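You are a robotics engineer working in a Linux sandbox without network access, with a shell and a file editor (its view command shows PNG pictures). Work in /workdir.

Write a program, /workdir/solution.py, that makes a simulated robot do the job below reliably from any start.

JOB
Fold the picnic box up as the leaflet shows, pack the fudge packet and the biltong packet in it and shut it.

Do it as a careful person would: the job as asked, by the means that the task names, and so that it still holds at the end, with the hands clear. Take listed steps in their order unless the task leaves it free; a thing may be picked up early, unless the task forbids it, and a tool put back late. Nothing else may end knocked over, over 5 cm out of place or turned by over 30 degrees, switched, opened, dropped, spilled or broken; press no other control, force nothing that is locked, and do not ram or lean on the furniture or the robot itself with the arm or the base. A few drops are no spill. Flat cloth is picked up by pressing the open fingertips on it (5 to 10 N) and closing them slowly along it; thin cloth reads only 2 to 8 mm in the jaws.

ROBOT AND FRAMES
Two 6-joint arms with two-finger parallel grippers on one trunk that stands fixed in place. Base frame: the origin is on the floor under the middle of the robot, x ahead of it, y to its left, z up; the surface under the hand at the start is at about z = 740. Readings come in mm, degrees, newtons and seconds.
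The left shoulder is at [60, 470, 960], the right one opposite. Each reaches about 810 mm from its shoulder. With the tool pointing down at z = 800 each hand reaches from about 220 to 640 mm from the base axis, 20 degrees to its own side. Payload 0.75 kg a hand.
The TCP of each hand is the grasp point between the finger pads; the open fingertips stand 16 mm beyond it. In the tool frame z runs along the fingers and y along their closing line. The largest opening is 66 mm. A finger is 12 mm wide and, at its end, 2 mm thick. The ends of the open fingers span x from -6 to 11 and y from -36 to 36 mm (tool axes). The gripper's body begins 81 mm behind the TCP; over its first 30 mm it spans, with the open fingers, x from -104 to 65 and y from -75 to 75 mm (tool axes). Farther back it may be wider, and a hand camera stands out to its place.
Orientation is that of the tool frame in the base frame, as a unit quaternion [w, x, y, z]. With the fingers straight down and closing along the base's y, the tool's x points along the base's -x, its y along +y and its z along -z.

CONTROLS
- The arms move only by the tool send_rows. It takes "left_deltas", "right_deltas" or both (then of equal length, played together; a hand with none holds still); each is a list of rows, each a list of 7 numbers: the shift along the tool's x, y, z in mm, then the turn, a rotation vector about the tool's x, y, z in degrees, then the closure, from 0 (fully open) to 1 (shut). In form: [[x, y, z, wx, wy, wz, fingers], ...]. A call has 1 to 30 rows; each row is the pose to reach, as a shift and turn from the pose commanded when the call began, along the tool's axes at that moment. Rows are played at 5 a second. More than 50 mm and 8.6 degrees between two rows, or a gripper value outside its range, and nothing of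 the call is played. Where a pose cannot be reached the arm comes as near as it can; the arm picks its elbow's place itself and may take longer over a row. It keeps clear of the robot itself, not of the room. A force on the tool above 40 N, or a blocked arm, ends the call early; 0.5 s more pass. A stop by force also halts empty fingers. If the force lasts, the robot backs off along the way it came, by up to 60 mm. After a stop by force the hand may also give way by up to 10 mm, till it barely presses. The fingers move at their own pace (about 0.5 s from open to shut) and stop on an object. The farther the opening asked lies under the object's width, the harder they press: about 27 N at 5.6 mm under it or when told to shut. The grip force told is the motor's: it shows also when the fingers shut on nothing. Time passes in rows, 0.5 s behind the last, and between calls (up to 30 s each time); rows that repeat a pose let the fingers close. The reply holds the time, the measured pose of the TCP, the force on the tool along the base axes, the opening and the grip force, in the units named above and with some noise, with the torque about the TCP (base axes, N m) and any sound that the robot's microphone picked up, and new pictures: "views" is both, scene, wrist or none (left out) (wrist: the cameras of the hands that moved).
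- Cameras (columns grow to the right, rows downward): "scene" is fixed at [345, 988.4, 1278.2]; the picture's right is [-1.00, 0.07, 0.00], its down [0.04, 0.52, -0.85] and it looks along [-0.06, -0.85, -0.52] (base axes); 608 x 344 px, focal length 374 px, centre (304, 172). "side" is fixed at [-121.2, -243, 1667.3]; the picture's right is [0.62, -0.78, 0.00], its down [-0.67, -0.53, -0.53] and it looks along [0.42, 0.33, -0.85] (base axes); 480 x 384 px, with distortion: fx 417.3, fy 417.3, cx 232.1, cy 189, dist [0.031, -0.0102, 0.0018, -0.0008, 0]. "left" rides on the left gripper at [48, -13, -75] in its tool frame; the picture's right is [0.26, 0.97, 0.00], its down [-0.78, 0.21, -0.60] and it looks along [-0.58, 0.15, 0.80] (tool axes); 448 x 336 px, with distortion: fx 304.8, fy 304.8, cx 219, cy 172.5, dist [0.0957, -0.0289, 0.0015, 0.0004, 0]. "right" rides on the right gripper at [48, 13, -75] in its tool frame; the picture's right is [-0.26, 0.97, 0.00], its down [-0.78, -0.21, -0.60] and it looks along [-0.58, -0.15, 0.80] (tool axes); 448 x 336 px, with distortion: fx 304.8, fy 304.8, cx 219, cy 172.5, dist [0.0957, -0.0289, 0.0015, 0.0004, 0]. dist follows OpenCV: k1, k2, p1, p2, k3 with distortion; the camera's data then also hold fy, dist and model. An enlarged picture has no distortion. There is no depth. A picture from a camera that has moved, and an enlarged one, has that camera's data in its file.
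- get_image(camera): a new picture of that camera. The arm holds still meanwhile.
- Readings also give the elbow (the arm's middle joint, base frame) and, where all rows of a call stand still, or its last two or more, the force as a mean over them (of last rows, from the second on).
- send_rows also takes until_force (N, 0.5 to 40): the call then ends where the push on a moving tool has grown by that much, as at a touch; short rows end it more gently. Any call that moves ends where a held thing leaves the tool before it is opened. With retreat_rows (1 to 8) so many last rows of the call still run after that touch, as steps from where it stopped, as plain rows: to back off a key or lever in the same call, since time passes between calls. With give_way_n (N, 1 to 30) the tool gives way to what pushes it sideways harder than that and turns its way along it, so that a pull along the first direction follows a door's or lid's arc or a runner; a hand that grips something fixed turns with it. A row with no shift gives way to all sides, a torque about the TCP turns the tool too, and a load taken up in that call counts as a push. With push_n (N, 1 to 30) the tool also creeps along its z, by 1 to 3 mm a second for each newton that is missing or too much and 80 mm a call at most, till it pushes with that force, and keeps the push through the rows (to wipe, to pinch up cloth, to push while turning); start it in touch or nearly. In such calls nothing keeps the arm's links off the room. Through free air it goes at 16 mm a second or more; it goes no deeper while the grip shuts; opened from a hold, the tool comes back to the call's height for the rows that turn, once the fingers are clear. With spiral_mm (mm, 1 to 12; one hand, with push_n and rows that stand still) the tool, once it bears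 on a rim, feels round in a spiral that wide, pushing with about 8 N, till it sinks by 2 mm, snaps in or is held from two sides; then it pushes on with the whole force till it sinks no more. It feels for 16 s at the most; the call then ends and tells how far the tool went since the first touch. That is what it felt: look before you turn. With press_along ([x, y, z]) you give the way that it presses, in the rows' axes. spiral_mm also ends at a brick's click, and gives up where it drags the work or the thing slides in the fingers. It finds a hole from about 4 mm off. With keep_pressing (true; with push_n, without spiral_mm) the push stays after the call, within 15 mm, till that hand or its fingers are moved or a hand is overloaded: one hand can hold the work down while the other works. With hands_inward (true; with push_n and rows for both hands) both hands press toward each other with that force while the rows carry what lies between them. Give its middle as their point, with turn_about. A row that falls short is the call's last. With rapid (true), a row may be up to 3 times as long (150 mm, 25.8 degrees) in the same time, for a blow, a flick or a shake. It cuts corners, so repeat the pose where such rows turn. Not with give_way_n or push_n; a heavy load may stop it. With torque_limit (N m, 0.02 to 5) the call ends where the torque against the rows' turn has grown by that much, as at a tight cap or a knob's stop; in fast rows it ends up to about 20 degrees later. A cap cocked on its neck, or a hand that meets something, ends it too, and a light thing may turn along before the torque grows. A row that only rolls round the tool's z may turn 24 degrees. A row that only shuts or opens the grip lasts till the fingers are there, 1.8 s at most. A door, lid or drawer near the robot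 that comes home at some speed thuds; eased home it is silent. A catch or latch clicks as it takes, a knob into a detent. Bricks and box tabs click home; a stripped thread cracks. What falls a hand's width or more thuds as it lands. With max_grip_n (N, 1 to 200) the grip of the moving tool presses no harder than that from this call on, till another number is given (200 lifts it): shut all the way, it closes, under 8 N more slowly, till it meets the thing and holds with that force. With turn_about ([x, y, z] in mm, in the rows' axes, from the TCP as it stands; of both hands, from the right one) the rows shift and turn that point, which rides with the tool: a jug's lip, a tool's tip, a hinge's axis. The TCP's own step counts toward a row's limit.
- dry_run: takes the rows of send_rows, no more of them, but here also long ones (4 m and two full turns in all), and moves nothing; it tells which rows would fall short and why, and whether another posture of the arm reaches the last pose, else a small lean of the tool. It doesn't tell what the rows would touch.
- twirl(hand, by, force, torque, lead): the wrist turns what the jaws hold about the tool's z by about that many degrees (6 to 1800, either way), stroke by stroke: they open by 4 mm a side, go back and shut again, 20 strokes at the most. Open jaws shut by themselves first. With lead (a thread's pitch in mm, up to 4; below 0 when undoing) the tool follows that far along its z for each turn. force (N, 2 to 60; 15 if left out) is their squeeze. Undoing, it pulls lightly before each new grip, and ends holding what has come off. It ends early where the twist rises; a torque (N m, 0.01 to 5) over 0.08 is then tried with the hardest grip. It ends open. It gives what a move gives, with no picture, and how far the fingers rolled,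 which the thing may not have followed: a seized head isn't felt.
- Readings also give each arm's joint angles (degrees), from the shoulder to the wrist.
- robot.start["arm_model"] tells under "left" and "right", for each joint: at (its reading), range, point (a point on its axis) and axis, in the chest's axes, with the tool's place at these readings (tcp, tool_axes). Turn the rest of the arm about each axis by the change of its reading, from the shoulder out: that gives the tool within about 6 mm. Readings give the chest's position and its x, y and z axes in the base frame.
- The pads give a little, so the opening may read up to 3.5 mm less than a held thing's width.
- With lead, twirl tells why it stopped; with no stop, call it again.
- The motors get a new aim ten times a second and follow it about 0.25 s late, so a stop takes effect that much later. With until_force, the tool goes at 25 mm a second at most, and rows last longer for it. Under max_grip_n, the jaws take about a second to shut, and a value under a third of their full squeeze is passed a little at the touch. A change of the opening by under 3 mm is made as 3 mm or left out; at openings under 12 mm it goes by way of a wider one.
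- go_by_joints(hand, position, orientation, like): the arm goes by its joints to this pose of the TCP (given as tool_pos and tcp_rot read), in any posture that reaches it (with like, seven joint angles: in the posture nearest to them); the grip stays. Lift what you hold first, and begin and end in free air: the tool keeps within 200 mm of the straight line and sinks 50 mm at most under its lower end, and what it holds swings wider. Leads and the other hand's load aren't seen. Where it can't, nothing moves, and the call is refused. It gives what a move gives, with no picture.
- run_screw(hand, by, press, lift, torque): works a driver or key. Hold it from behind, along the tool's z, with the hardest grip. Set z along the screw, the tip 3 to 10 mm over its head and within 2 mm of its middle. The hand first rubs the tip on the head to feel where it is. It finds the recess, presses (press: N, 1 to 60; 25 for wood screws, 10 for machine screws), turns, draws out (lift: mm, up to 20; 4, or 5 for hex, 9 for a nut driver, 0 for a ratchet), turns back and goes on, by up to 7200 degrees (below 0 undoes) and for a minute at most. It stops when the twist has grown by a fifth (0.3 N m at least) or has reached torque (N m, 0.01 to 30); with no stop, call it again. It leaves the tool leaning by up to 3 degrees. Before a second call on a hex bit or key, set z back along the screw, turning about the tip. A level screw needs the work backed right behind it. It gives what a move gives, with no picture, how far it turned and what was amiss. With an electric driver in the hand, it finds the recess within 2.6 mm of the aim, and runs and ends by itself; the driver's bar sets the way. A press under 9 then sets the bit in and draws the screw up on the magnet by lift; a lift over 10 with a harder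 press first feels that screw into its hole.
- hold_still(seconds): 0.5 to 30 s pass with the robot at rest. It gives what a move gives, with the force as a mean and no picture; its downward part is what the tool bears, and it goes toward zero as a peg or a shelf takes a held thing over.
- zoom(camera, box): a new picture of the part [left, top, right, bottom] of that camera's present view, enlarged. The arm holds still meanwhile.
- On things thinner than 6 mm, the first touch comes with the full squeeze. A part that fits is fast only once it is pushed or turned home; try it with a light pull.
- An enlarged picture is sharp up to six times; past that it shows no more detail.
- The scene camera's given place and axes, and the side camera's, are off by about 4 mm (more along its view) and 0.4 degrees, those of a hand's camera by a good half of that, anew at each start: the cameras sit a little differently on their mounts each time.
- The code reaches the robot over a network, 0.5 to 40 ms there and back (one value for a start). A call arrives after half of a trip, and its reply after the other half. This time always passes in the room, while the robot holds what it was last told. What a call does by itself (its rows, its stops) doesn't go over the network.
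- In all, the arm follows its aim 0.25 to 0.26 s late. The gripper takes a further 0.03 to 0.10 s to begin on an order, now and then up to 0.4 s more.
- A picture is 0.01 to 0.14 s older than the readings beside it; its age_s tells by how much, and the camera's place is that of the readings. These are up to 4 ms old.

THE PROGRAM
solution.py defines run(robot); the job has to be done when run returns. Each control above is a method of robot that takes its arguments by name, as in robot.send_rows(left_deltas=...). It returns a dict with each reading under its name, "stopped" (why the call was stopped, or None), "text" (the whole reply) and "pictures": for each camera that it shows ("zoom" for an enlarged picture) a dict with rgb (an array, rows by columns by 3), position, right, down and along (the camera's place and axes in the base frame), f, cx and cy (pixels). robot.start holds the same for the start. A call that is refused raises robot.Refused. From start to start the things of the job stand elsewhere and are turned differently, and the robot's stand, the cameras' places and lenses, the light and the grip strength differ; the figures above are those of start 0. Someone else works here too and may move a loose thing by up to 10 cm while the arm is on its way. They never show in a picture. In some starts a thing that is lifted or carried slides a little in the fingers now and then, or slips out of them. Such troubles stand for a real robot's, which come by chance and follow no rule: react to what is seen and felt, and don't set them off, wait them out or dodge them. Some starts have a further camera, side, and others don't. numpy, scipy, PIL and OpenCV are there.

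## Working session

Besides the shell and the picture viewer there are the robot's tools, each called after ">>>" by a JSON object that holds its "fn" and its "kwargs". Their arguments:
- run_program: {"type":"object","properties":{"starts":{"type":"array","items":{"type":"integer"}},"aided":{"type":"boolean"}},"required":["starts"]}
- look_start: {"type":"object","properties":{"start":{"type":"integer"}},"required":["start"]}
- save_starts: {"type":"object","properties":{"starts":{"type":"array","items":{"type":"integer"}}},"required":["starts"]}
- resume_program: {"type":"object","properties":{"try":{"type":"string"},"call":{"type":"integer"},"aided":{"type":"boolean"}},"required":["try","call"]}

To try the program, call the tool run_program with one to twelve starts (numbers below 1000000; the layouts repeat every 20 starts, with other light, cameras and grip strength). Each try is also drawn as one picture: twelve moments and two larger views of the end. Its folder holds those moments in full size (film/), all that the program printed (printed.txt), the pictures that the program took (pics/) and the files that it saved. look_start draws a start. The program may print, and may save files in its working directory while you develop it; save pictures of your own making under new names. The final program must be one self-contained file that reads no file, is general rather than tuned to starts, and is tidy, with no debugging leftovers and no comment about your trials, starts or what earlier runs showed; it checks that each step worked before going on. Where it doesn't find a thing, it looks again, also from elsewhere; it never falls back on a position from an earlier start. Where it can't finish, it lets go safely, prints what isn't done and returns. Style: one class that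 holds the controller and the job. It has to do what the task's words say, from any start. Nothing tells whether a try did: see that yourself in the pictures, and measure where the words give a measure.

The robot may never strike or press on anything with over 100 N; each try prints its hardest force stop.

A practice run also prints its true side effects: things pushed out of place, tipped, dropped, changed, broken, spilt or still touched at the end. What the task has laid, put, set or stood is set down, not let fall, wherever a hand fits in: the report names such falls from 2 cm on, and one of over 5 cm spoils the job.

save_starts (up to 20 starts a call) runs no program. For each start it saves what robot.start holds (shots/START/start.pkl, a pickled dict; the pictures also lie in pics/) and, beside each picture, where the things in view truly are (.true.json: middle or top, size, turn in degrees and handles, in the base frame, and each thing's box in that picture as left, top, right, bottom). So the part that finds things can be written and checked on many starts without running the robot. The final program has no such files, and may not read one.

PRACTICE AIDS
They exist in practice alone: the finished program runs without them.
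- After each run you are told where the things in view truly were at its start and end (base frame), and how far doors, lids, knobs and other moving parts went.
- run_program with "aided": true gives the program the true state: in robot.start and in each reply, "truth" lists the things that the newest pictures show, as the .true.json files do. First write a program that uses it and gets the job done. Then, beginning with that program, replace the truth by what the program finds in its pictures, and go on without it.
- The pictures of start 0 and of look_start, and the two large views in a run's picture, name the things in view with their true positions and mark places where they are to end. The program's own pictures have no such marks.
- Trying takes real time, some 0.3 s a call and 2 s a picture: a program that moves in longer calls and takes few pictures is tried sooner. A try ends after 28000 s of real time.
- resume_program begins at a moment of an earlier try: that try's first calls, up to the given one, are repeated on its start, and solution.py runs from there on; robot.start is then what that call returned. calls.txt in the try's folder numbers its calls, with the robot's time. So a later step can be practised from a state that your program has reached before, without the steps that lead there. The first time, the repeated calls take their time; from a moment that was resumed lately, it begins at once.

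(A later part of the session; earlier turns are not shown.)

```bash
cd /workdir; cat src/p6.py
```

```text
    # ---- Moving the box ----

    def clearance(self, box, poses):
        """How many mm these hand poses, and the box itself, have to spare with the box at this place.

        A pose is an arm, a fingertip's place in the box frame, the tool's lean, roll and turn, the opening and the finger.
        """
        panels = self.panels(box, self.folds)
        corners = np.vstack(panels)
        spare = [(self.leaflet_x + LEAFLET_LEAN * (corners[:, 2] - TABLE) - corners[:, 0]).min() - 3, panels[0][:, 0].min() - self.edge_x + 10]
        for arm, place, angles, gap, finger in poses:
            point = self.at(*place, box)
            spare += [self.room_at(arm, point, self.tool(*angles, box), finger, gap)] + [point[0] - self.edge_x - 8] * (place[2] < 4)
        return min(spare)

    def best_place(self, lowest, poses):
        """The place of the box, with a y of at least this, that leaves the most room for these poses."""
        def merit(box):
            return min(self.clearance(box, poses), 15) - 0.2 * abs(box[2]) - 0.015 * norm(box[:2] - self.box[:2])

        best = max((vec(x, y, 2) for x in range(270, 460, 20) for y in np.arange(lowest, HIGHEST_Y - 30, 20)), key=merit)
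        for step in vec((10, 10, 3), (5, 5, 2), (3, 3, 2), (2, 2, 1)):
            places = [best + step * signs for signs in product((-1, 0, 1), repeat=3)]
            best = max((box for box in places if lowest <= box[1] <= HIGHEST_Y - 10), key=merit)
        return best

    def station(self, lowest, poses, watch):
        """See that the box lies square, not beyond this y, and so that the hands have room for these poses."""
        for _ in range(4):
            spare = self.clearance(self.box, poses)
            placed = lowest - 6 < self.box[1] < HIGHEST_Y and abs(self.box[2]) < 10
            if placed and spare >= 5:
                return
            goal = self.best_place(lowest, poses)
            self.note("station", self.box, spare, goal, self.clearance(goal, poses))  # dbg
            if placed and spare >= max(self.clearance(goal, poses) - 3, -1):
                return
            (self.slide if self.locked() else self.drag)(goal)
            self.look(watch)
        if abs(self.box[1] - goal[1]) > 25 or self.clearance(self.box, poses) < -4:
            raise RuntimeError("the box is not where the hands have room")

    def drag(self, goal):
        """Press two fingertips on the blank and draw it over the table."""
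        grips, down = [], -12 * UP
        for arm, places in zip(self.arms, ((125, 200), (-125, -175) if self.folds["front wall"] < 3 else (-50,))):
            options = [(arm, (u, v, CARD), (-arm.side * lean, 0, 0), 0, 0) for u in (0, 40, -40) for v in places for lean in (20, 32, 44)]
            grips.append(max(options, key=lambda grip: min(6, *(self.room_at(arm, self.at(*grip[1], box), self.tool(*grip[2], (0, 0, 0)))
                                                                for box in (self.box, goal)))))
        self.hop(*[(arm, self.at(*place) + 11 * UP, self.tool(*angles, (0, 0, 0)), 0, 0) for arm, place, angles, _, _ in grips])
        self.play(*[(arm, self.line(arm, [to(self.at(*place)), to(force=down)], mm=5)) for arm, place, *_ in grips])
        tips = lambda: np.array([(*self.tip_pose(arm, 0, self.read_joints(arm))[0][:2], TABLE + CARD) for arm in self.arms])
        ends = (tips() - self.at(0, 0, 0)) @ rz(goal[2] - self.box[2]).T + self.at(0, 0, 0, goal)
        for pull in (3.6, 4.6, 5.6, 6.6, 7.6):
            now = tips()
            error = np.linalg.norm(ends - now, axis=1).max()
            if error < 2.2:
                break
            (x0, y0, _), (x1, y1, _) = now[0] - now[1], ends[0] - ends[1]
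            turn, count = atan2(x0 * y1 - y0 * x1, x0 * x1 + y0 * y1), math.ceil(error / 12) + 1
            way = np.array([now.mean(0) + (ends - now).mean(0) * s + (now - now.mean(0)) @ rz(turn * s).T for s in np.linspace(0, 1, count + 1)])
            pulls = np.diff(way, axis=0) * count / error * 1.5
            pulls *= pull / np.maximum(1, np.linalg.norm(pulls, axis=2, keepdims=True))
            self.play(*[(arm, self.line(arm, [to(point, force=down + force) for point, force in zip(way[1:, i], pulls[:, i])], newtons=20))
                        for i, arm in enumerate(self.arms)])
        self.play(*[(arm, self.line(arm, [to(tip, force=down), to(force=NONE), to(tip + 12 * UP)], newtons=6)) for arm, tip in zip(self.arms, tips())])
        self.box = goal

    def slide(self, goal):
        """Take the finished tray by its front wall and slide it over the table."""
        arm = self.right
        self.hop((arm, self.at(0, -88, 26), self.tool(), 36, 0))
        self.play((arm, self.still(arm, 6, 0)), max_grip_n=14)
        self.check_grip(arm, 6, 14, "the front wall")
        self.move(arm, to(self.at(0, -88, 26, goal), self.tool(box=goal)), mm=12)
        self.settle(arm)
        self.box = goal
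        self.play((arm, self.still(arm, 2, 33)))
        self.play((arm, self.still(arm)), max_grip_n=200)

    def check_grip(self, arm, low, high, thing):
        if not low < self.reading[arm.name + "_finger_gap"] < high:
            raise RuntimeError(f"{thing} is not between the fingers")

    def hold(self, arm, place, angles, force):
        """Press the box on the table with shut fingers."""
        self.hop((arm, self.at(*place) + 11 * UP, self.tool(*angles), 0, 0))
        self.move(arm, to(self.at(*place)), to(force=force), mm=5)

    # ---- Folding ----

    def stroke(self, arm, finger, arc, outward, length, rest, top, push):
        """Push a fingertip against a panel's edge and carry the edge up to an angle. Tells whether it kept it."""
        edge = arc(rest, length)
        under = min(edge[2] - TABLE, 9)
        height = edge[2] - TABLE - under
        start, on_table = arc(0, length + 8) + height * UP, UP * (height < 0.5)
        self.move(arm, to(start + 3 * UP), to(start, force=-3 * on_table), finger=finger, mm=5)
        self.move(arm, to(edge - under * UP, force=-push / 2 * outward - 2 * on_table), to(force=-push * outward - 2 * on_table),
                  to(force=-push * outward), finger=finger, mm=3, newtons=3)
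        self.note("engaged", arm, finger)  # dbg
        self.move(arm, *[to(arc(angle, length) - under * UP, force=-np.interp(angle, (22, 40), (push, min(push, 5))) * outward)
                         for angle in np.linspace(rest + 3, top, int((top - rest) / 6) + 1)], finger=finger)
        self.note("stroke", arm, finger, rest, top, push)  # dbg
        return self.reading[arm.name + "_grasp_force"] > 0.7

    def prise(self, arm, finger, arc, outward, length, rest, pushes):
        """Bend a flat panel up so that its edge stays off the table. Tells whether that was felt to work."""
        for push in pushes:
            kept = self.stroke(arm, finger, arc, outward, length, rest, 40, push)
            self.move(arm, to(arc(24, length), force=-2 * outward), to(arc(12, length + 4), force=NONE), to(arc(0, length + 10) + 10 * UP),
                      finger=finger, mm=8, newtons=3)
            self.note("released")  # dbg
            if kept:
                return True
        return False

    def fold_over(self, name, arm, k, crease, length, gap, top):
        """Raise a side or a wing, k toward u, and bend it over to an angle from which it springs back upright."""
        outward, finger, rest = self.way(k, 0), -k * arm.side, self.folds[name]
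        arc, rotation = self.arc(*crease, outward), self.tool(0, 4 * k if k > 0 else -2.5, 90 * arm.side)
        pressing = lambda angle: UP * cos(angle) - outward * sin(angle)
        if rest > 50:
            self.hop((arm, arc(rest - 20, length - 10) + 4 * outward, rotation, 42, finger))
        else:
            self.hop((arm, arc(0, length + 8) + 9 * UP, rotation, gap, finger))
            if rest < 8 and not self.prise(arm, finger, arc, outward, length, 0, (9, 9, 11, 7)):
                raise RuntimeError(f"the {name} slips off the finger")
            self.stroke(arm, finger, arc, outward, length, rest if rest >= 8 else 12, 60, 5)
        aims = [to(arc(angle, length - 10), gap=opening, force=-4 * outward) for angle, opening in ((72, 50), (85, 42), (100, 34), (112, 26))
                if angle > rest - 15]
        forces = (4.5, 5, 6, 8, 11, 14, 16) if "side" in name else (3.5, 4, 4.5, 5, 5.5, 6, 7)
        aims += [to(arc(angle, length - 10), gap=18, force=force * pressing(angle))
                 for angle, force in zip((122, 133, 139, 145, 150, 155, 160), forces) if angle <= top]
        self.move(arm, *aims, finger=finger)
        force = norm(arm.force)
        for _ in range(4):
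            high = self.tip_pose(arm, finger, self.read_joints(arm))[0][2] - arc(top, length - 10)[2]
            self.note("high", high, force)  # dbg
            if high < 2 or top < 155:
                break
            force += 3 if "side" in name else 1.5
            self.move(arm, to(arc(top, length - 10), force=force * pressing(top)), finger=finger)
        self.call("hold_still", seconds=4)
        self.note("over", arm, finger)  # dbg
        self.move(arm, *[to(arc(angle, length - 10), gap=opening, force=force * pressing(angle))
                         for angle, opening, force in ((145, 20, 5), (135, 22, 3), (120, 26, 1), (105, 34, 0), (92, 42, 0), (80, 44, 0))], finger=finger)
        if "side" in name:
            self.move(arm, *[to(self.at(u * k, crease[1], z)) for u, z in ((88, 44), (80, 48), (80, 85))], finger=-finger, mm=9)
        return -6 < high < 5

    def side_poses(self, k):
        worker, holder = self.arms[::k]
        v = 50 * worker.side
        return [(holder, (-25 * k, v / 10, CARD), (37 * k, 0, 90 * holder.side), 0, 0),
                (worker, (147.7 * k, v, 0), (0, 4 if k > 0 else -2.5, 90 * worker.side), 58 if k > 0 else 66, -1)
                if self.folds[f"{FAR_NEAR[k]} side"] <= 50 else (worker, (110 * k, v, 38), (0, 4 if k > 0 else -2.5, 90 * worker.side), 42, -1)]

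    def fold_side(self, k, top):
        name, poses = f"{FAR_NEAR[k]} side", self.side_poses(k)
        self.station(TRAY_Y, poses, WATCH_TRAY)
        (holder, place, angles, _, _), (worker, (_, v, _), _, gap, _) = poses
        self.expected = {name: 91 if top > 155 else 84, **{f"{FAR_NEAR[k]} {end} ear": -40 if top > 155 else -8 for end in ("front", "back")}}
        self.hold(holder, place, angles, self.way(4 * k, 0, -20))
        if self.fold_over(name, worker, k, (86.5 * k, v), 53.2, gap, top) and top > 155:
            self.creased.add(name)
        self.rise(worker)

    def fold_ear(self, k, end):
        """Sweep an ear inward with one finger, bend it on with the other and pinch it flat against its side."""
        name = f"{FAR_NEAR[k]} {'back' if end > 0 else 'front'} ear"
        worker, holder = self.arms[::end]
        lean, outer = -end * (32 if (k, end) == (1, -1) else 20), -k * end
        u = np.clip(99 - 32 * math.tan(math.radians(min(self.folds[name], 0))), 112, 132)
        held, first = (holder, (0, -20 * end, CARD), (32 * end, 0, 0), 0, 0), (lean, 5 if k > 0 else -1, 90 * end)
        self.station(TRAY_Y, [held, (worker, (u * k, 120 * end, 15), first, 60, outer), (worker, (85 * k, 54 * end, 24), (lean, 0, 90 * end), 0, 0)],
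                     WATCH_TRAY)
        self.expected = {name: 98, f"{FAR_NEAR[k]} side": 91}
        self.hold(*held[:3], -18 * UP)
        at = lambda u, v, z: self.at(u * k, v * end, z)
        self.hop((worker, at(u, 120, 62), self.tool(*first), 60, outer))
        self.move(worker, to(at(u, 120, 15)), finger=outer, mm=12)
        rows = self.line(worker, [to(at(106, 123, 15), gap=45), to(at(88, 126, 15)), to(at(75, 122, 15)), to(at(64, 113, 16)),
                                  to(at(57, 100, 18), self.tool(lean, 0, 90 * end)), to(at(55, 84, 22)), *[to(gap=gap) for gap in (34, 23, 13, 13)]], outer, 9)
        self.play((worker, rows))
        self.move(worker, *[to(at(u, v, 24), gap=gap) for u, v, gap in (
            (45, 92, 13), (48, 100, 13), (50, 104, 26), (51, 105, 40), (52, 105, 54), (52, 105, 66), (52, 103, 66), (51, 97, 66),
            (49, 88, 66), (48, 78, 66), (48, 66, 66), (50, 54, 66))], finger=-outer)
        self.move(worker, *[to(at(85, 54, 24), gap=gap) for gap in (53, 40, 26, 13, 0, 0, 0, 0, 0)])
        pinched = 5 < self.reading[worker.name + "_finger_gap"] < 14
        self.note("pinched", worker, 0)  # dbg
        self.move(worker, *[to(at(88, 54, z), gap=gap) for gap, z in ((14, 24), (22, 24), (30, 28), (38, 34), (44, 44), (44, 58), (44, 74), (44, 90))],
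                  finger=outer)
        if pinched:
            self.creased.add(name)

    def fold_front(self):
        """Take the front wall one step further: off the table, up, or over the ears until its tabs click."""
        arm, outward = self.right, self.way(0, -1)
        held = (self.left, (0, 40, CARD), (-35, 0, 0), 0, 0)
        if self.folds["front wall"] < 20:
            self.station(TRAY_Y, [held, (arm, (0, -211, 0), (15, 0, 0), 50, -1), (arm, (0, -92, 15), (-12, 0, 0), 30, -1)], WATCH_FRONT)
        outward = self.way(0, -1)
        arc, wall = self.arc(0, -91.5, outward), self.folds["front wall"]
        rest = wall + (self.folds["wall top"] + self.folds["inner wall"]) / 2
        self.hold(*held[:3], self.way(0, -3 * (wall < 20), -18))
        if wall < 20 and rest < 3:
            self.expected = {"front wall": 5}
            self.hop((arm, arc(0, 119) + 9 * UP, self.tool(15), 50, -1))
            self.prise(arm, -1, arc, outward, 111, 0, (7, 9))
        elif wall < 20:
            self.expected = {"front wall": 30, "wall top": 2, "inner wall": 1}
            under = 111 - 0.5 * (arc(rest, 111)[2] - TABLE - 3)
            self.hop((arm, arc(0, 121) + 9 * UP, self.tool(28), 50, -1))
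            self.move(arm, to(arc(0, 121) + 3 * UP), to(arc(0, under) + 2 * UP, force=-2.5 * outward), finger=-1, mm=6)
            self.move(arm, *[to(arc(angle, radius), self.tool(lean), force=-2 * outward) for angle, radius, lean in (
                (8, under - 4, 30), (18, under - 8, 35), (30, 92, 40), (45, 88, 45), (60, 86, 45), (72, 86, 45))], finger=-1, mm=14)
            self.note("scooped", arm, -1)  # dbg
            self.move(arm, to(arc(50, 95), force=NONE), to(arc(30, 110)), to(arc(20, 142)), finger=-1, mm=20)
        else:
            self.expected = {"front wall": 90, "wall top": 82, "inner wall": 98}
            self.roll_front(arc, outward, wall)

    def roll_front(self, arc, outward, wall):
        """One finger keeps the front wall upright while the other bends its top over and the inner wall down."""
        arm, inside = self.right, lambda v, z: self.at(0, v - 91.5, z + CARD / 2)
        under = lambda angle: arc(angle, 111) - (outward * cos(59) + UP * sin(59)) * 28 if angle < 59 else arc(angle, 83 + (angle - 59) * 0.3)
        if self.folds["wall top"] + self.folds["inner wall"] < 30:
            self.hop((arm, arc(0, 142) + UP * (under(wall)[2] - TABLE), self.tool(45), 0, 1))
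            self.move(arm, to(under(wall) + 10 * outward), to(under(wall), force=-2 * outward), finger=1, mm=10)
            self.move(arm, *[to(under(angle), gap=np.clip((angle - 45) * 1.4, 0, 50)) for angle in np.linspace(wall + 5, 88, 9)], finger=1)
            first = 0
        else:
            self.hop((arm, arc(wall - 25, 40) + 40 * outward, self.tool(45), WIDEST, -1))
            self.move(arm, to(arc(wall - 10, 40), force=-2 * outward), to(inside(-11, 42)), finger=-1, mm=8)
            first = 4
        self.note("up", arm, 1)  # dbg
        spans = ((-32, 58, 3, 93, 3, 0), (-26, 56, 10, 93, 4, 1), (-20, 52, 18, 90, 3, 1), (-14, 47, 26, 85, 2, 1), (-11, 42, 33, 79, 1, 1),
                 (-9, 36, 39, 71, 1, 2), (-7, 30, 43, 62, 1, 2), (-6, 25, 45, 54, 1, 3), (-5, 21, 45, 46, 1, 4), (-4, 18, 43, 37, 1, 4),
                 (-3, 16, 39, 29, 1, 3), (-2, 15, 34, 23, 2, 2), (-2, 15, 29, 18, 3, 1), (-2, 15, 25, 15.5, 3, 0))
        for part in (spans[first:5], spans[5:8], spans[8:11], spans[11:]):
            self.move(arm, *[to(inside(v, z), self.tool(atan2(far_z - z, far_v - v)), min(WIDEST, math.hypot(far_v - v, far_z - z)), -push * outward - press * UP)
                             for v, z, far_v, far_z, push, press in part], finger=-1)
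            self.note("roll", arm, -1)  # dbg
        self.move(arm, *[to(inside(v, 15), self.tool(lean), gap, -2 * outward) for v, lean, gap in ((-5.9, -6, 28.6), (-9.8, -12, 32.2))], finger=-1)
        self.move(arm, *[to(inside(-9.8 + 9.8 * share, 15), self.tool(12 * share - 12), gap, 4 * UP - 2 * outward) for share, gap in (
            (0, 22), (0.1, 18), (0.25, 14), (0.4, 11), (0.6, 7.5), (0.8, 7.5), (1, 7.5), (1, 7.5))], finger=-1)
        self.note("pinch", arm, -1)  # dbg
        for press in (12, 20, 26):
            if not self.clicked:
                self.move(arm, to(inside(3.4, 13), self.tool(), force=-2 * outward - press * UP))
                self.note("pressed", arm, 0, press, self.clicked)  # dbg
        self.move(arm, to(force=-2 * outward))
        self.play((arm, self.still(arm, 2, 26)))

    def locked(self):
        return self.clicked and self.folds["front wall"] > 80

    def lid_edge_height(self):
        return self.panels(self.box, self.folds)[-1][:, 2].min() - TABLE

    def grip_flap(self):
        """Take the lid by its flap: from above if that stands up, else by getting a finger under it. Tells the flap's angle."""
        arm, outward, arc = self.left, self.way(0, 1), self.arc(0, 144.7, self.way(0, 1))
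        wall, lid, flap = (self.folds[name] for name in ("back wall", "lid", "flap"))
        if flap > 30:
            point, rotation = self.flap_pose(wall, lid, flap)[:2]
            self.hop((arm, point - 45 * rotation[:, 2], rotation, 36, 0))
            self.move(arm, to(point), mm=10)
            self.play((arm, self.still(arm, 4, 0)))
        else:
            rest = 1.24 * wall + lid + 0.2 * flap
            self.hop((arm, arc(0, 225) + 9 * UP, self.tool(-15), 50, 1))
            if rest < 2:
                if not self.prise(arm, 1, arc, outward, 216.8, 0, (4, 5)):
                    raise RuntimeError("the lid slips off the finger")
                rest = 5
            self.move(arm, to(arc(0, 229) + 3 * UP, self.tool(-28)), to(arc(0, 217 - 98 * sin(min(rest, 12))) + 2 * UP, force=-1.5 * outward),
                      finger=1, mm=8)
            self.move(arm, *[to(arc(angle, radius), self.tool(lean), force=NONE) for angle, radius, lean in (
                (8, 208, -35), (14, 204, -42), (24, 198, -48), (36, 190, -52)) if angle > min(rest, 30)], finger=1, mm=14)
            self.move(arm, *[to(arc(36, 190), gap=gap) for gap in (38, 26, 14, 4, 0, 0, 0)], finger=1)
        self.note("flap gripped", arm, 0)  # dbg
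        self.check_grip(arm, 1, 8, "the flap")
        return flap if flap > 30 else 0

    def flap_pose(self, wall, lid, flap, pull=0):
        """The waypoint at which the fingers, holding the flap, set these three folds."""
        slope = wall + lid + flap
        return to(self.on_lid(wall, lid, 173.4) + 16 * self.way(0, cos(slope), sin(slope)), self.tool(slope - 90),
                  force=pull * self.way(0, cos(wall + lid), sin(wall + lid)))

    def take_flap(self):
        """Press the floor on the table with one hand and take the flap with the other. Tells the flap's angle."""
        held = (self.right, (0, 58, CARD), (33, 0, 0), 0, 0)
        self.station(WING_Y, [held, (self.left, (0, 370, 0), (-15, 0, 0), 50, 1)], WATCH_LID)
        self.expected = {"back wall": 11, "lid": 10, "flap": 65}
        self.hold(*held[:3], -18 * UP)
        return self.grip_flap()

    def leave_flap(self):
        self.check_grip(self.left, 1, 10, "the flap")
        self.move(self.left, self.flap_pose(25, 10, 66))
        self.play((self.left, self.still(self.left, 2, 33)))
        point, rotation = self.tip_pose(self.left)
        self.move(self.left, to(point - 55 * rotation[:, 2]))

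    def fold_back(self):
        """Stand the back wall up by pulling at the flap, and on the way down bend the flap in."""
        arm, pose, flap = self.left, self.flap_pose, self.take_flap()
        self.move(arm, *[pose(wall, lid, share * flap, pull) for wall, lid, share, pull in (
            (0, 37, 0.8, 0), (10, 32, 0.6, 4), (25, 22, 0.4, 5), (45, 10, 0.2, 4), (70, 4, 0, 3), (90, 0, 0, 2))], mm=22)
        self.call("hold_still", seconds=1)
        self.note("back up", arm, 0)  # dbg
        self.move(arm, pose(60, 5, 35), pose(35, 8, 75), pose(12, 5, 105), pose(8, 4, 130))
        self.call("hold_still", seconds=2)
        self.note("flap", arm, 0)  # dbg
        self.move(arm, pose(20, 6, 95))
        self.leave_flap()
        self.creased.add("back wall")

    def lift_lid(self):
        """Bend the lid up by its flap, so that a finger fits under it afterwards."""
        flap = self.take_flap()
        self.move(self.left, *[self.flap_pose(wall, lid, min(flap, 116 - wall - lid)) for wall, lid in ((5, 15), (15, 25), (30, 26), (42, 24))])
        self.call("hold_still", seconds=1)
        self.note("lid lifted", self.left, 0)  # dbg
        self.leave_flap()

    def fold_wing(self, k):
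        """One hand presses the lid flat while the other folds a wing."""
        name, gap = f"{FAR_NEAR[k]} wing", 50 if k > 0 else 62
        self.station(WING_Y, [(self.right, (0, 205, CARD), (37, 0, -90), 0, 0), (self.left, (134.7 * k, 245, 0), (0, 4 if k > 0 else -2.5, 90), gap, -k)],
                     WATCH_LID)
        wall, lid = self.folds["back wall"], self.folds["lid"]
        self.expected = {name: 95, "back wall": 1, "lid": 2}
        self.hop((self.right, self.on_lid(wall, lid, 60, -22), self.tool(37, 0, -90), 0, 0))
        self.move(self.right, *[to(self.on_lid(wall * s, lid * s, 60, -CARD / 2)) for s in np.linspace(1, 0, 6)], to(force=self.way(4 * k, 0, -20)), mm=12)
        self.fold_over(name, self.left, k, (82.2 * k, 245), 44.5, gap, 164)
        self.rise(self.left)

    def raise_lid(self):
        """Swing the lid up and over until it stands ajar, while the other hand backs the front wall."""
        arm, wall, lid = self.left, self.folds["back wall"], self.folds["lid"]
        self.hop((self.right, self.at(0, -108, 30), self.tool(45), 0, 0))
        self.move(self.right, to(self.at(0, -95, 30)), mm=6)
        edge = self.on_lid(wall, lid, 173.4, CARD / 2)
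        path = [(max(angle, wall), max(bend, lid), along, lean) for angle, bend, along, lean in (
            (28, 12, 150, -60), (45, 10, 130, -70), (62, 12, 95, -70), (76, 14, 60, -66), (84, 16, 46, -62)) if angle > min(wall, 80)]
        if wall + lid < 40:
            drop = min(45, edge[2] - TABLE - 3)
            self.hop((arm, edge + self.way(0, 30, -drop), self.tool(-42), 0, 0))
            self.move(arm, to(edge + self.way(0, -0.42 * drop, -drop)), mm=10)
            path.insert(0, (wall, lid, 169 - 0.42 * drop, -48))
        else:
            point = self.on_lid(wall, lid, path[0][2], 4)
            self.hop((arm, point + self.way(0, 30 + max(0, (edge - point) @ self.way(0, 1))), self.tool(path[0][3]), 0, 0))
            self.move(arm, to(point), mm=12)
        self.move(arm, *[to(self.on_lid(angle, bend, along, 2.5), self.tool(lean)) for angle, bend, along, lean in path], mm=20)
        self.note("lid up", arm, 0)  # dbg
        self.move(arm, *[to(self.on_lid(angle, np.clip(lid, bend, 62), 44, 2), self.tool(lean), gap, self.way(0, -push))
                         for angle, bend, gap, lean, push in (
            (86, 18, 14, -60, 1), (88, 20, 28, -60, 1), (89, 23, 42, -60, 1.5), (90, 26, 54, -60, 1.5), (90, 30, 63, -59, 2),
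            (91, 35, 63, -59, 2), (91, 40, 63, -59, 2), (91, 45, 63, -59, 2), (91, 50, 62, -56, 2), (91, 55, 62, -53, 2),
            (91, 59, 61, -51, 2), (91, 62, 61, -49, 2), (91, 62, 61, -49, 0))], finger=-1)
        self.note("ajar", arm, -1)  # dbg

    def tuck_flap(self):
        """One finger lowers the lid while the other bends the flap back and leads it in behind the front wall."""
        arm = self.right
        lid = lambda angle, along=132: self.on_lid(90, angle, along, CARD / 2)
        flap = lambda angle, bend, along: (self.on_lid(90, angle, 173.4) + along * self.way(0, -sin(angle + bend), cos(angle + bend))
                                           + CARD / 2 * self.way(0, cos(angle + bend), sin(angle + bend)))

        def span(pairs, force=NONE):
            aims = [(back, (back - front) @ self.way(0, 1), (back - front)[2]) for back, front in pairs]
            self.move(arm, *[to(back, self.tool(atan2(up, ahead)), min(WIDEST, math.hypot(up, ahead)), force) for back, ahead, up in aims], finger=1)

        self.move(arm, to(self.at(0, -135, 34)), to(self.at(0, -145, 110), self.tool(30)))
        self.move(arm, to(self.at(0, -58, 190), self.tool(5), WIDEST), to(lid(44, 142), self.tool(-5)), finger=1)
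        span([(lid(angle, 142), flap(angle, 40, 31)) for angle in (48, 52, 55, 58, 60, 61, 61)])
        self.note("on lid", arm, 1)  # dbg
        self.move(self.left, to(force=self.way(0, -2)))
        span([(lid(first, along), flap(second, bend, reach)) for first, along, second, bend, reach in (
            (61, 142, 61, 48, 31), (61, 142, 61.5, 58, 31), (61, 141, 62, 68, 31), (61, 140, 62.5, 78, 31), (61.5, 138, 63, 88, 31),
            (62, 136, 64, 98, 32), (62.5, 134, 65, 107, 33), (63, 132, 66, 115, 34), (64, 132, 67, 123, 35), (65, 132, 68, 127, 35))])
        self.note("flap bent", arm, 1)  # dbg
        span([(lid(angle), self.at(0, v, z)) for angle, v, z in ((68, -60, 79), (72, -62, 72), (75, -64, 66), (77, -66, 63), (79, -69, 62), (81, -73, 61))])
        self.note("flap in", arm, 1)  # dbg
        self.move(self.left, to(force=NONE))
        span([(lid(angle), self.at(0, v, z)) for angle, v, z in ((82, -80, 63), (83, -88, 64), (84, -96, 64), (86, -103, 63), (88, -104, 60))])
        span([(lid(90), lid(90, 196))] * 3, -3 * UP)
        self.note("lid pressed", arm, 1)  # dbg

    def shut_lid(self):
        self.station(PACKING_Y, [(self.right, (0, -95, 30), (45, 0, 0), 0, 0), (self.left, (0, 340, 20), (-42, 0, 0), 0, 0)], WATCH_BOX)
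        self.expected = {"back wall": 90, "lid": 92, "flap": 88}
        self.raise_lid()
        self.tuck_flap()
        point = self.tip_pose(self.left)[0]
        self.move(self.left, to(point + self.way(0, 40, 40)), to(point + self.way(0, 80, 120)))
```

```bash
cd /workdir; cat src/p7.py dev/devjob.py dev/build dev/l2
```

```text
    # ---- The packets ----

    def grips(self, pose, pitch, roll, spare):
        """The tool's rotations, each with the last joint's angle, at which the hand has room to take a packet."""
        point = vec(*pose[:2], TABLE + 6)
        rotations = [rz(pose[2] + flip) @ ry(pitch) @ rx(roll) @ DOWN for flip in (0, 180)]
        return [(self.row(self.right, point, rotation, 0)[0][5], rotation) for rotation in rotations
                if all(self.room_at(self.right, point + z * UP, rotation) > spare for z in (0, 70))]

    def grasp_for(self, pick, put, spare=2):
        """The tool's rotations, leaning as little as can be, that take a packet at one pose and set it down at another."""
        for pitch, roll in sorted(product((0, 12, -12, 24, -24), (0, 6, -6, 12, -12)), key=lambda o: abs(o[0]) + 3 * abs(o[1])):
            pairs = product(self.grips(pick, pitch, roll, 3), self.grips(put, pitch, 0, spare))
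            for (first, taking), (last, setting) in sorted(pairs, key=lambda pair: abs(pair[0][0] - pair[1][0])):
                if abs(first - last) < 170 and np.trace(taking.T @ setting) > -0.7:
                    return taking, setting
        return None

    @staticmethod
    def overlap(pose, size, other, other_size):
        """Whether two rectangles on the table, each given by its pose and size, overlap."""
        rectangles = [(tuple(p[:2].tolist()), tuple(float(side) for side in s[:2]), float(p[2])) for p, s in ((pose, size), (other, other_size))]
        return cv2.rotatedRectangleIntersection(*rectangles)[0] != cv2.INTERSECT_NONE

    def crowds(self, name, pose, other, span=96):
        """Whether the other packet, at that pose, leaves fingers of this span no room round this one."""
        other_size = next(size for key, size in PACKETS.items() if key != name)
        return self.overlap(pose, (PACKETS[name][0] + 16, span), other, other_size)

    def carry(self, name, put, floor, height):
        """Pick a packet up, carry it this high and set it down at a pose, on a floor this high."""
        arm, width = self.right, PACKETS[name][1]
        for _ in range(4):
            aimed = self.packets[name]
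            rotations = self.grasp_for(aimed, put)
            if not rotations:
                raise RuntimeError(f"the {name} packet is out of reach")
            self.hop((arm, vec(*aimed[:2], TABLE + 60), rotations[0], WIDEST, 0))
            view = self.view_of(arm, self.call("get_image", camera=arm.name)["pictures"][arm.name])
            if not self.find_packet(name, [view], 40):
                self.seek_packet(name)
            elif norm(self.packets[name] - aimed) < 8:
                break
        else:
            raise RuntimeError(f"the {name} packet is not under the hand")
        pick, low = self.packets[name], TABLE + 6 + 30 * abs(rotations[0][2, 1])
        self.move(arm, to(vec(*pick[:2], low + 28), rz(pick[2] - aimed[2]) @ rotations[0]), mm=10)
        self.settle(arm)
        self.move(arm, to(vec(*pick[:2], low)), mm=8)
        self.play((arm, self.still(arm, 8, 0)), max_grip_n=PACKET_GRIP)
        self.note("gripped", arm, 0)  # dbg
        self.landing = low
        for aim in (to(vec(*pick[:2], low + height), force=UP), to(vec(*put[:2], low + height), rotations[1])):
            self.check_grip(arm, width - 6, width + 12, f"the {name} packet")
            self.move(arm, aim, mm=15)
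        self.settle(arm)
        self.check_grip(arm, width - 6, width + 6, f"the {name} packet")
        self.note("carried", arm, 0)  # dbg
        self.move(arm, to(vec(*put[:2], low + floor + 6)), to(vec(*put[:2], low + floor - 1), force=NONE), mm=8)
        self.note("set down", arm, 0)  # dbg
        self.packets[name], self.landing = put, None
        self.play((arm, self.still(arm, 3, width + 10)))
        self.move(arm, to(vec(*put[:2], TABLE + 90)), mm=15, max_grip_n=200)

    def cornered(self, name):
        return not self.grasp_for(self.packets[name], vec(390, PACKING_Y, 90))

    def push_clear(self, name):
        """Push a packet that lies too near the shelf or the leaflets for a grasp toward the middle of the table."""
        arm, pose = self.right, self.packets[name]
        axis = int(abs(sin(pose[2])) > 0.5)
        way = rz(pose[2])[:, axis] * np.sign(rz(pose[2])[0, axis] * (340 - pose[0]))
        start = vec(*pose[:2], TABLE + 12) - way * (PACKETS[name][axis] / 2 + 20)
        rotations = [ry(lean) @ rz(turn) @ DOWN for lean in (0, 8, -8, 16, -16) for turn in (0, 180, 90, -90)]
        rotation = max(rotations, key=lambda turned: min(4, *(self.room_at(arm, start + shift, turned) for shift in (NONE, 80 * UP, 50 * way))))
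        self.hop((arm, start, rotation, 0, 0))
        self.move(arm, to(start + 50 * way), to(start + 40 * way), mm=8)

    def in_the_way(self):
        return [name for name, pose in self.packets.items() if self.packet_corners(name, pose)[0][:, 1].max() > PARKING_Y]

    def parking_spots(self, name, other, slack=0):
        """The free places for a packet beyond the box's working area that the hand can serve, the nearest first."""
        blank = cv2.minAreaRect(((np.vstack(self.panels(self.box, self.folds)) - self.at(0, 0, 0)) @ rz(self.box[2]))[:, :2].astype(np.float32))
        blank_pose, pose, spots = vec(*self.at(*blank[0], 0)[:2], self.box[2] + blank[2]), self.packets[name], []
        for x, y, yaw in product(range(240, 520, 10), range(0, 160, 8), (0, 90)):
            half = np.abs(rz(yaw) @ PACKETS[name]) / 2
            spot = vec(x, PARKING_Y - half[1] - 9 - y, yaw)
            if (self.edge_x + 8 < x - half[0] and x + half[0] < self.leaflet_x - 15 - slack and spot[1] - half[1] > self.end_y - 6
                    and not self.crowds(name, spot, other, 96 + 2 * slack) and not self.overlap(spot, PACKETS[name] + 16, blank_pose, blank[1])):
                spots.append(spot)
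        spots.sort(key=lambda spot: norm(spot[:2] - pose[:2]) + 40 * abs(sin(spot[2] - pose[2])) + 2 * max(0, 290 - spot[0]))
        return (spot for spot in spots[:80] if self.grasp_for(pose, spot, 9) and self.grasp_for(spot, vec(390, PACKING_Y, 90)))

    def park(self):
        """Move a packet out of the box's working area, or make room for one, so that the other can still follow."""
        blocking = self.in_the_way()
        for name in filter(self.cornered, blocking):
            return self.push_clear(name)
        for slack, name in [*product((10, 0), blocking), *product((10,), set(PACKETS) - set(blocking))]:
            other = next(key for key in PACKETS if key != name)
            for spot in islice(self.parking_spots(name, self.packets[other]), 20):
                if other not in blocking or next(self.parking_spots(other, spot, slack), None) is not None:
                    return self.carry(name, spot, 0, 30)
        raise RuntimeError("there is no room to put a packet aside")

    def place_for(self, name):
        return vec(*self.at(PACKET_PLACES[name], 0, 0)[:2], self.box[2] + 90)

    def packed(self, name):
        """Whether a packet lies in the box, clear of the walls and of the place of one that is still to come."""
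        corners = (self.packet_corners(name, self.packets[name])[0] - self.at(0, 0, 0)) @ rz(self.box[2])
        waiting = list(PACKETS)[list(PACKETS).index(name) + 1:]
        return (np.abs(corners[:, :2]) < 74).all() and not any(self.crowds(key, self.place_for(key), self.packets[name], 62) for key in waiting)

    def pack(self, name):
        if self.cornered(name):
            return self.push_clear(name)
        self.look(WATCH_BOX)
        self.station(PACKING_Y, [(self.right, (u, 0, 9), (12, 0, -90), 0, 0) for u in PACKET_PLACES.values()], WATCH_BOX)
        self.carry(name, self.place_for(name), CARD, 68)

    # ---- The job ----

    def back_off(self):
        """Set down what is carried, let go and lift both hands clear."""
        for arm in self.arms:
            self.relax(arm)
            point, rotation = self.tip_pose(arm)
            carrying = arm is self.right and self.landing and self.reading["right_finger_gap"] > 35
            self.move(arm, to(vec(*point[:2], self.landing + CARD) if carrying else point + 5 * UP), mm=6)
            self.play((arm, self.still(arm, 2, min(WIDEST, self.reading[arm.name + "_finger_gap"] + 14))))
            self.move(arm, to(self.tip_pose(arm)[0] - 30 * rotation[:, 2]), mm=10, max_grip_n=200)
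        self.landing = None
        self.rise(*self.arms)

    def achieve(self, look, done, attempt, tries=4):
        """Look, and make attempts at a step for as long as it is not seen to be done."""
        trouble = "it does not stay as it should"
        for remaining in range(tries, -1, -1):
            look()
            if done():
                return
            try:
                if remaining:
                    attempt()
            except RuntimeError as error:
                self.note("trouble", str(error))  # dbg
                trouble = str(error)
                self.back_off()
        raise RuntimeError(trouble)

    def steps(self):
        """The steps of the job, in the leaflet's order: a name, how to look, whether it is done, one attempt, and how many."""
        tray, front, lid, box = (partial(self.look, watch) for watch in (WATCH_TRAY, WATCH_FRONT, WATCH_LID, WATCH_BOX))
        folded = lambda name, angle: lambda: self.folds[name] > angle
        creased = lambda name, angle: lambda: name in self.creased and self.folds[name] > angle
        clear = "clear the working area", lambda: [self.seek_packet(name) for name in PACKETS], lambda: not self.in_the_way(), self.park, 8
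        return [
            clear,
            ("bring the blank into reach", tray, lambda: len(self.surveys) > 1, self.recalibrate, 3),
            ("raise the far side", tray, folded("far side", 65), partial(self.fold_side, 1, 140), 5),
            *[(f"fold the {FAR_NEAR[k]} side", tray, creased(f"{FAR_NEAR[k]} side", 80), partial(self.fold_side, k, 162), 5) for k in (-1, 1)],
            *[(f"fold the {FAR_NEAR[k]} {name} ear", tray, creased(f"{FAR_NEAR[k]} {name} ear", 80), partial(self.fold_ear, k, end), 3)
              for k in (1, -1) for name, end in (("front", -1), ("back", 1))],
            clear,
            ("roll the front wall over the ears", front, self.locked, self.fold_front, 12),
            ("fold the back wall and the flap", lid, creased("back wall", -5), self.fold_back, 5),
            clear,
            *[(f"fold the {FAR_NEAR[k]} wing", lid, folded(f"{FAR_NEAR[k]} wing", 92), partial(self.fold_wing, k), 5) for k in (1, -1)],
            ("lift the lid off the table", lid, lambda: self.lid_edge_height() > 20, self.lift_lid, 3),
            *[(f"pack the {name} packet", partial(self.seek_packet, name), partial(self.packed, name), partial(self.pack, name), 5) for name in PACKETS],
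            ("shut the lid", box, lambda: self.folds["back wall"] + self.folds["lid"] > 174, self.shut_lid, 4),
        ]

    def recalibrate(self):
        """Draw the blank to where it is folded, and calibrate once more there."""
        self.station(TRAY_Y, self.side_poses(1), WATCH_TRAY)
        if not self.calibrate(self.close_ups()):
            raise RuntimeError("the pictures of the blank do not agree")

    def run(self):
        steps = self.steps()
        try:
            for arm in self.arms:
                self.rezero(arm)
            self.survey()
            while steps:
                self.note("step", steps[0][0])  # dbg
                self.achieve(*steps[0][1:])
                del steps[0]
            print("The box is folded, packed and shut.")
        except RuntimeError as error:
            self.note("gave up", str(error))  # dbg
            print(f"Stopped: {error}. Not done: {', '.join(dict.fromkeys(step[0] for step in steps))}.")
            try:
                self.back_off()
            except RuntimeError as error:
                print(f"The hands could not be lifted clear: {error}")


def run(robot):
    PicnicBoxJob(robot).run()

# ---------------- development wrapper ----------------
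import pickle, time, traceback, base64, zlib
OVERRIDE = True
RESUME = None
STOP_AT = None
SHOTS = {"trouble", "gave up", "over", "pinched", "scooped", "up", "pinch", "flap gripped", "ajar", "flap bent", "flap in", "lid pressed", "set down"}
def true_name(n):
    n = n.replace("far ", "right ").replace("near ", "left ").replace(" wing", " lid wing")
    return "picnic box " + ("lid flap" if n == "flap" else n)
SHORT = {n: "".join(w[0] for w in n.split()) for n in PANELS} | {"far wing": "fwg", "near wing": "nwg", "flap": "fl"}
def fmt(x):
    if isinstance(x, np.ndarray): return "[" + " ".join(f"{v:.1f}" for v in x.ravel()) + "]"
    if isinstance(x, (float, np.floating)): return f"{x:.1f}"
    if isinstance(x, (tuple, list)): return "(" + " ".join(fmt(v) for v in x) + ")"
    return str(x)
def angles(f): return " ".join(f"{SHORT[n]}:{a:.0f}" for n, a in f.items() if abs(a) > 1.5)
class Dev(PicnicBoxJob):
    def __init__(self, robot):
        self.out = open(globals().get("OUT", "out.txt"), "w"); self.log = []; self.truth = {}; self.fresh = set(); self.n = 0; self.gauge = vec(0, 0, 0); self.t0 = time.time(); self.done = 0; self.step_name = ""
        self.robot = robot
        if RESUME:
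            self.__dict__.update(pickle.loads(zlib.decompress(base64.b64decode(RESUME)))); self.left, self.right = self.arms
        else: super().__init__(robot)
        self.absorb(robot.start)
    def absorb(self, r):
        self.fresh = set()
        for t in r.get("truth") or []:
            old = self.truth.get(t["name"])
            if old and "centre" in t and ("packet" in t["name"] or t["name"] == "picnic box") and norm(vec(*t["centre"]) - old["centre"]) > 6:
                self.say(f"      moved {t['name']} {old['centre']} {old['yaw']} -> {t['centre']} {t['yaw']} tilt {t['tilt']}")
            self.truth[t["name"]] = t; self.fresh.add(t["name"])
    def say(self, *a): print(*a, file=self.out, flush=True)
    def call(self, control, **arguments):
        self.n += 1
        r = super().call(control, **arguments); self.absorb(r)
        if r.get("stopped"): self.say(f"[{self.n}] STOP", r["stopped"])
        if r.get("heard"): self.say(f"[{self.n}] heard", r["heard"])
        return r
    def gauged(self, p):
        return vec(*(rz(self.gauge[2]) @ vec(p[0] - 380, p[1] - 50, 0))[:2] + (380, 50) + self.gauge[:2], p[2] + self.gauge[2])
    def true_box(self, gauged=True):
        t = self.truth["picnic box"]; p = vec(*t["centre"][:2], t["yaw"])
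        a, b = ("picnic box " + n for n in ("front wall", "back wall"))
        if {a, b} <= self.fresh and "pivot" in self.truth[a]:
            d = vec(*self.truth[b]["pivot"]) - self.truth[a]["pivot"]; p[2] = np.clip(atan2(-d[0], d[1]), p[2] - .5, p[2] + .5)
        return self.gauged(p) if gauged else p
    def true_folds(self): return {n: self.truth[true_name(n)]["now"] if true_name(n) in self.truth else 0. for n in self.folds}
    def shot(self, tag):
        try: self.shot2(tag)
        except Exception as e: self.say("shot failed", repr(e))
    def shot2(self, tag):
        if not self.truth or self.box is None: return
        if "rb" in globals(): return self.robot.shot(tag)
        cam = self.scene; ray = np.array([cam["right"], cam["down"], cam["along"]]) @ (self.at(0, 30, 50) - cam["position"]); u, v = self.project(cam, ray); r = 230 * cam["f"] / ray[2]
        H, W = cam["shape"][:2]; box = [max(0, u - r), max(0, v - r * .7), min(W, u + r), min(H, v + r * .7)]
        try: rep = self.robot.zoom(camera="scene", box=[float(x) for x in box])
        except self.robot.Refused as e: return self.say("zoom refused", e)
        self.n += 1; self.absorb(rep)
        self.log.append(dict(kind="shot", n=self.n, tag=tag, step=self.step_name, jpg=cv2.imencode(".jpg", rep["pictures"]["zoom"]["rgb"][..., ::-1])[1]))
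    def note(self, tag, *items):
        if tag in SHOTS: self.shot(tag)
        s = []
        if items and isinstance(items[0], SimpleNamespace):
            arm = items[0]; r = self.reading; g = r[arm.name + "_finger_gap"]; box = self.true_box() if self.truth else self.box
            p, R = self.true_pose(arm, self.read_joints(arm)); inv = lambda x: (x - self.at(0, 0, 0, box)) @ rz(box[2])
            s = [arm.name[0].upper(), "+", fmt(inv(p + R @ self.tip(1, g))), "-", fmt(inv(p + R @ self.tip(-1, g))), "err", fmt(self.tip_error(arm, items[1]) @ rz(box[2])), "F", fmt(vec(*r[arm.name + "_force"]) @ rz(box[2])), f"gap {g} gf {r[arm.name + '_grasp_force']}"]
            items = items[2:]
        if tag == "packet" and items[0] + " packet" in self.truth:
            t = self.truth[items[0] + " packet"]; e = items[1] - self.gauged(vec(*t["centre"][:2], t["yaw"])); e[2] = (e[2] + 90) % 180 - 90; s = ["ERR", fmt(e), "z", t["centre"][2], "tilt", t["tilt"]]
        extra = ["|", angles(self.true_folds()), fmt(self.true_box() - self.box)] if self.truth and self.box is not None and tag not in ("fit", "missing", "packet", "calibrate", "engaged") else []
        self.say(f"[{self.n}] t={self.reading['time']:.0f}" + (f" real={time.time() - self.t0:.0f}" if tag == "step" else ""), tag.upper() if tag in ("step", "trouble", "gave up") else tag, *map(fmt, items), *s, *extra)
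        if tag == "step":
            self.step_name = items[0]
            state = {k: v for k, v in self.__dict__.items() if k not in ("out", "log", "robot", "t0", "left", "right", "views", "surveys", "reading")}
            state.update(views=[], watched=None, reading={k: v for k, v in self.reading.items() if k != "pictures"},
                         surveys=[SimpleNamespace(box=S.box, sights=[SimpleNamespace(**{**vars(x), "view": SimpleNamespace(arm=x.view.arm, q=x.view.q)}) for x in S.sights]) for S in self.surveys])
            self.log.append(dict(kind="state", n=self.n, step=items[0], index=self.done, state=base64.b64encode(zlib.compress(pickle.dumps(state))).decode())); self.done += 1
            if STOP_AT is not None and self.done > STOP_AT: raise KeyboardInterrupt
    def steps(self): return super().steps()[self.done:]
    def survey(self):
        if not RESUME: super().survey(); self.say("table", self.leaflet_x, self.edge_x, self.end_y)
    def rezero(self, arm):
        if not (RESUME and self.step_name and not self.log): super().rezero(arm)
    def view_of(self, arm, picture):
        view = super().view_of(arm, picture); view.index = len(self.log)
        self.log.append(dict(kind="view", n=self.n, step=self.step_name, arm=arm.name, q=view.q, fix=arm.fix.copy(), mount=arm.mount, green=arm.green, gap=self.reading[arm.name + "_finger_gap"],
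                             lens={k: v for k, v in picture.items() if k != "rgb"}, png=cv2.imencode(".png", picture["rgb"])[1], truth=dict(self.truth), fresh=set(self.fresh), gauge=self.gauge.copy(),
                             box=self.box, folds=dict(self.folds), packets=dict(self.packets), table=(self.leaflet_x, self.edge_x, self.end_y), caller=traceback.extract_stack()[-2].name))
        return view
    def calibrate(self, views):
        ok = super().calibrate(views); self.log.append(dict(kind="calibrate", n=self.n, views=[v.index for v in views], ok=ok))
        if ok and self.truth:
            self.gauge = vec(0, 0, 0); self.gauge[2] = self.box[2] - self.true_box()[2]; self.gauge[:2] = (self.box - self.true_box())[:2]
        self.say("calibrated", ok, "gauge", fmt(self.gauge), "L", fmt(self.left.fix), "R", fmt(self.right.fix))
        return ok
    def read_box(self, views):
        entry = dict(kind="look", n=self.n, step=self.step_name, views=[v.index for v in views], box=self.box, folds=dict(self.folds), expected=dict(self.expected), clicked=self.clicked, creased=set(self.creased)); self.log.append(entry)
        ok = super().read_box(views); entry.update(ok=ok, got=(self.box, dict(self.folds)))
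        if self.truth:
            box, folds = self.true_box(), self.true_folds(); entry.update(true=(box, folds), fresh=set(self.fresh)); e = self.box - box; d = {n: self.folds[n] - folds[n] for n in folds}
            bad = ok and (norm(e[:2]) > 5 or abs(e[2]) > 2 or max(abs(x) - 8 * ("ear" in n) for n, x in d.items()) > 12)
            self.say(f"[{self.n}] look", "BAD" if bad else "ok" if ok else "FAILED", fmt(self.box), "err", fmt(e), angles({n: x for n, x in d.items() if abs(x) > 2.5}) if ok else "", "| true", angles(folds))
            if bad and OVERRIDE: self.box, self.folds = (box if norm(e[:2]) > 5 or abs(e[2]) > 2 else self.box), {n: folds[n] if abs(d[n]) > 12 else self.folds[n] for n in folds}
        else: self.say(f"[{self.n}] look", ok, fmt(self.box), angles(self.folds))
        return ok
    def look(self, watch):
        try: super().look(watch)
        except RuntimeError as e:
            if not (OVERRIDE and self.truth and "made out" in str(e)): raise
            self.say("OVERRIDE"); self.box, self.folds, self.expected, self.watched = self.true_box(), self.true_folds(), {}, watch
def run(robot):
    job = Dev(robot)
    if not RESUME and "scene" in robot.start["pictures"]:
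        cam = robot.start["pictures"]["scene"]; job.scene = {k: v for k, v in cam.items() if k != "rgb"} | {"shape": cam["rgb"].shape}
    try: job.run()
    except KeyboardInterrupt: pass
    except Exception: traceback.print_exc(file=job.out)
    finally:
        if job.truth:
            job.shot("end"); b = job.true_box(False)
            job.say("END", f"t={job.reading['time']:.0f} real={time.time() - job.t0:.0f}", angles(job.true_folds()), *[fmt((vec(*job.truth[n + ' packet']['centre']) - job.at(0, 0, 0, b)) @ rz(b[2])) for n in PACKETS if n + ' packet' in job.truth])
        else: job.say("END", f"t={job.reading['time']:.0f} real={time.time() - job.t0:.0f}")
        job.out.flush(); pickle.dump(job.log, open(globals().get("LOG", "log.pkl"), "wb"))
    return job
#!/usr/bin/env python3
# build final | dev [NAME=VALUE ...] [resume RUN INDEX]
import sys,re,pickle,glob,py_compile
def source(dev):
    s=''.join(open(f).read().rstrip('\n')+'\n\n' for f in sorted(glob.glob('/workdir/src/p?.py'))).rstrip('\n')+'\n'
    if dev: return s+open('/workdir/dev/devjob.py').read()
    return ''.join(l for l in s.splitlines(True) if not l.rstrip().endswith('# dbg'))
if __name__=='__main__':
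    a=sys.argv[2:]; s=source(sys.argv[1]=='dev')
    if 'resume' in a:
        i=a.index('resume'); e=next(e for e in pickle.load(open(f'/workdir/runs/{a[i+1]}/log.pkl','rb')) if e['kind']=='state' and e['index']==int(a[i+2])); s+=f'RESUME={e["state"]!r}\n'; print('resume at call',e['n'],e['step']); del a[i:i+3]
    s+=''.join(x+'\n' for x in a)
    open('/workdir/solution.py','w').write(s); py_compile.compile('/workdir/solution.py',doraise=True); print(len(s.splitlines()),'lines')
#!/usr/bin/env python3
# l2 TAG 'Sim2 args' [NAME=VALUE...] [resume TAG INDEX] : whole job on the replica
import os; os.environ['OMP_NUM_THREADS']=os.environ['OPENBLAS_NUM_THREADS']='1'
import sys,time,pickle; sys.path.insert(0,'/workdir/dev')
from sim2 import *
from importlib.machinery import SourceFileLoader
cv2.setNumThreads(1); os.makedirs('/tmp/l',exist_ok=True)
tag=sys.argv[1]; a=sys.argv[3:]; G={'OUT':f'/tmp/l/{tag}.txt','LOG':f'/tmp/l/{tag}.pkl','__name__':'job'}
src=SourceFileLoader('b','/workdir/dev/build').load_module().source(True); open(f'/tmp/l/{tag}.py','w').write(src); exec(compile(src,f'/tmp/l/{tag}.py','exec'),G)
if 'resume' in a:
    i=a.index('resume'); e=next(e for e in pickle.load(open(f'/tmp/l/{a[i+1]}.pkl','rb')) if e['kind']=='state' and e['index']==int(a[i+2])); G['RESUME']=e['state']; rb=pickle.load(open(f'/tmp/l/{a[i+1]}.{a[i+2]}.sim','rb')); rb.film=[]; rb.hits={}; rb.near={}; del a[i:i+3]
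else: rb=eval(f'Sim2({sys.argv[2]})')
G['rb']=rb
for x in a: exec(x,G)
note=G['Dev'].note
def note2(self,t,*items):
    if t=='step': pickle.dump(rb,open(f'/tmp/l/{tag}.{self.done}.sim','wb'))
    note(self,t,*items)
G['Dev'].note=note2
t0=time.time(); J=G['run'](rb)
J.say(f'{time.time()-t0:.0f}s real, {rb.d.time:.0f}s sim, peak {rb.peak:.0f}',{'|'.join(k):float(v) for k,v in rb.hits.items() if any(w in k[0]+k[1] for w in ('rail','mount','cam','wrist','fore','upper','shelf','leaflet')) or ('finger' in k[0] and 'finger' in k[1] and k[0][0]!=k[1][0]) or ('packet' in k[0]+k[1] and 'table' not in k)}); J.say('near',getattr(rb,'near',0)); rb.save(6,f'/tmp/l/{tag}.png')
```

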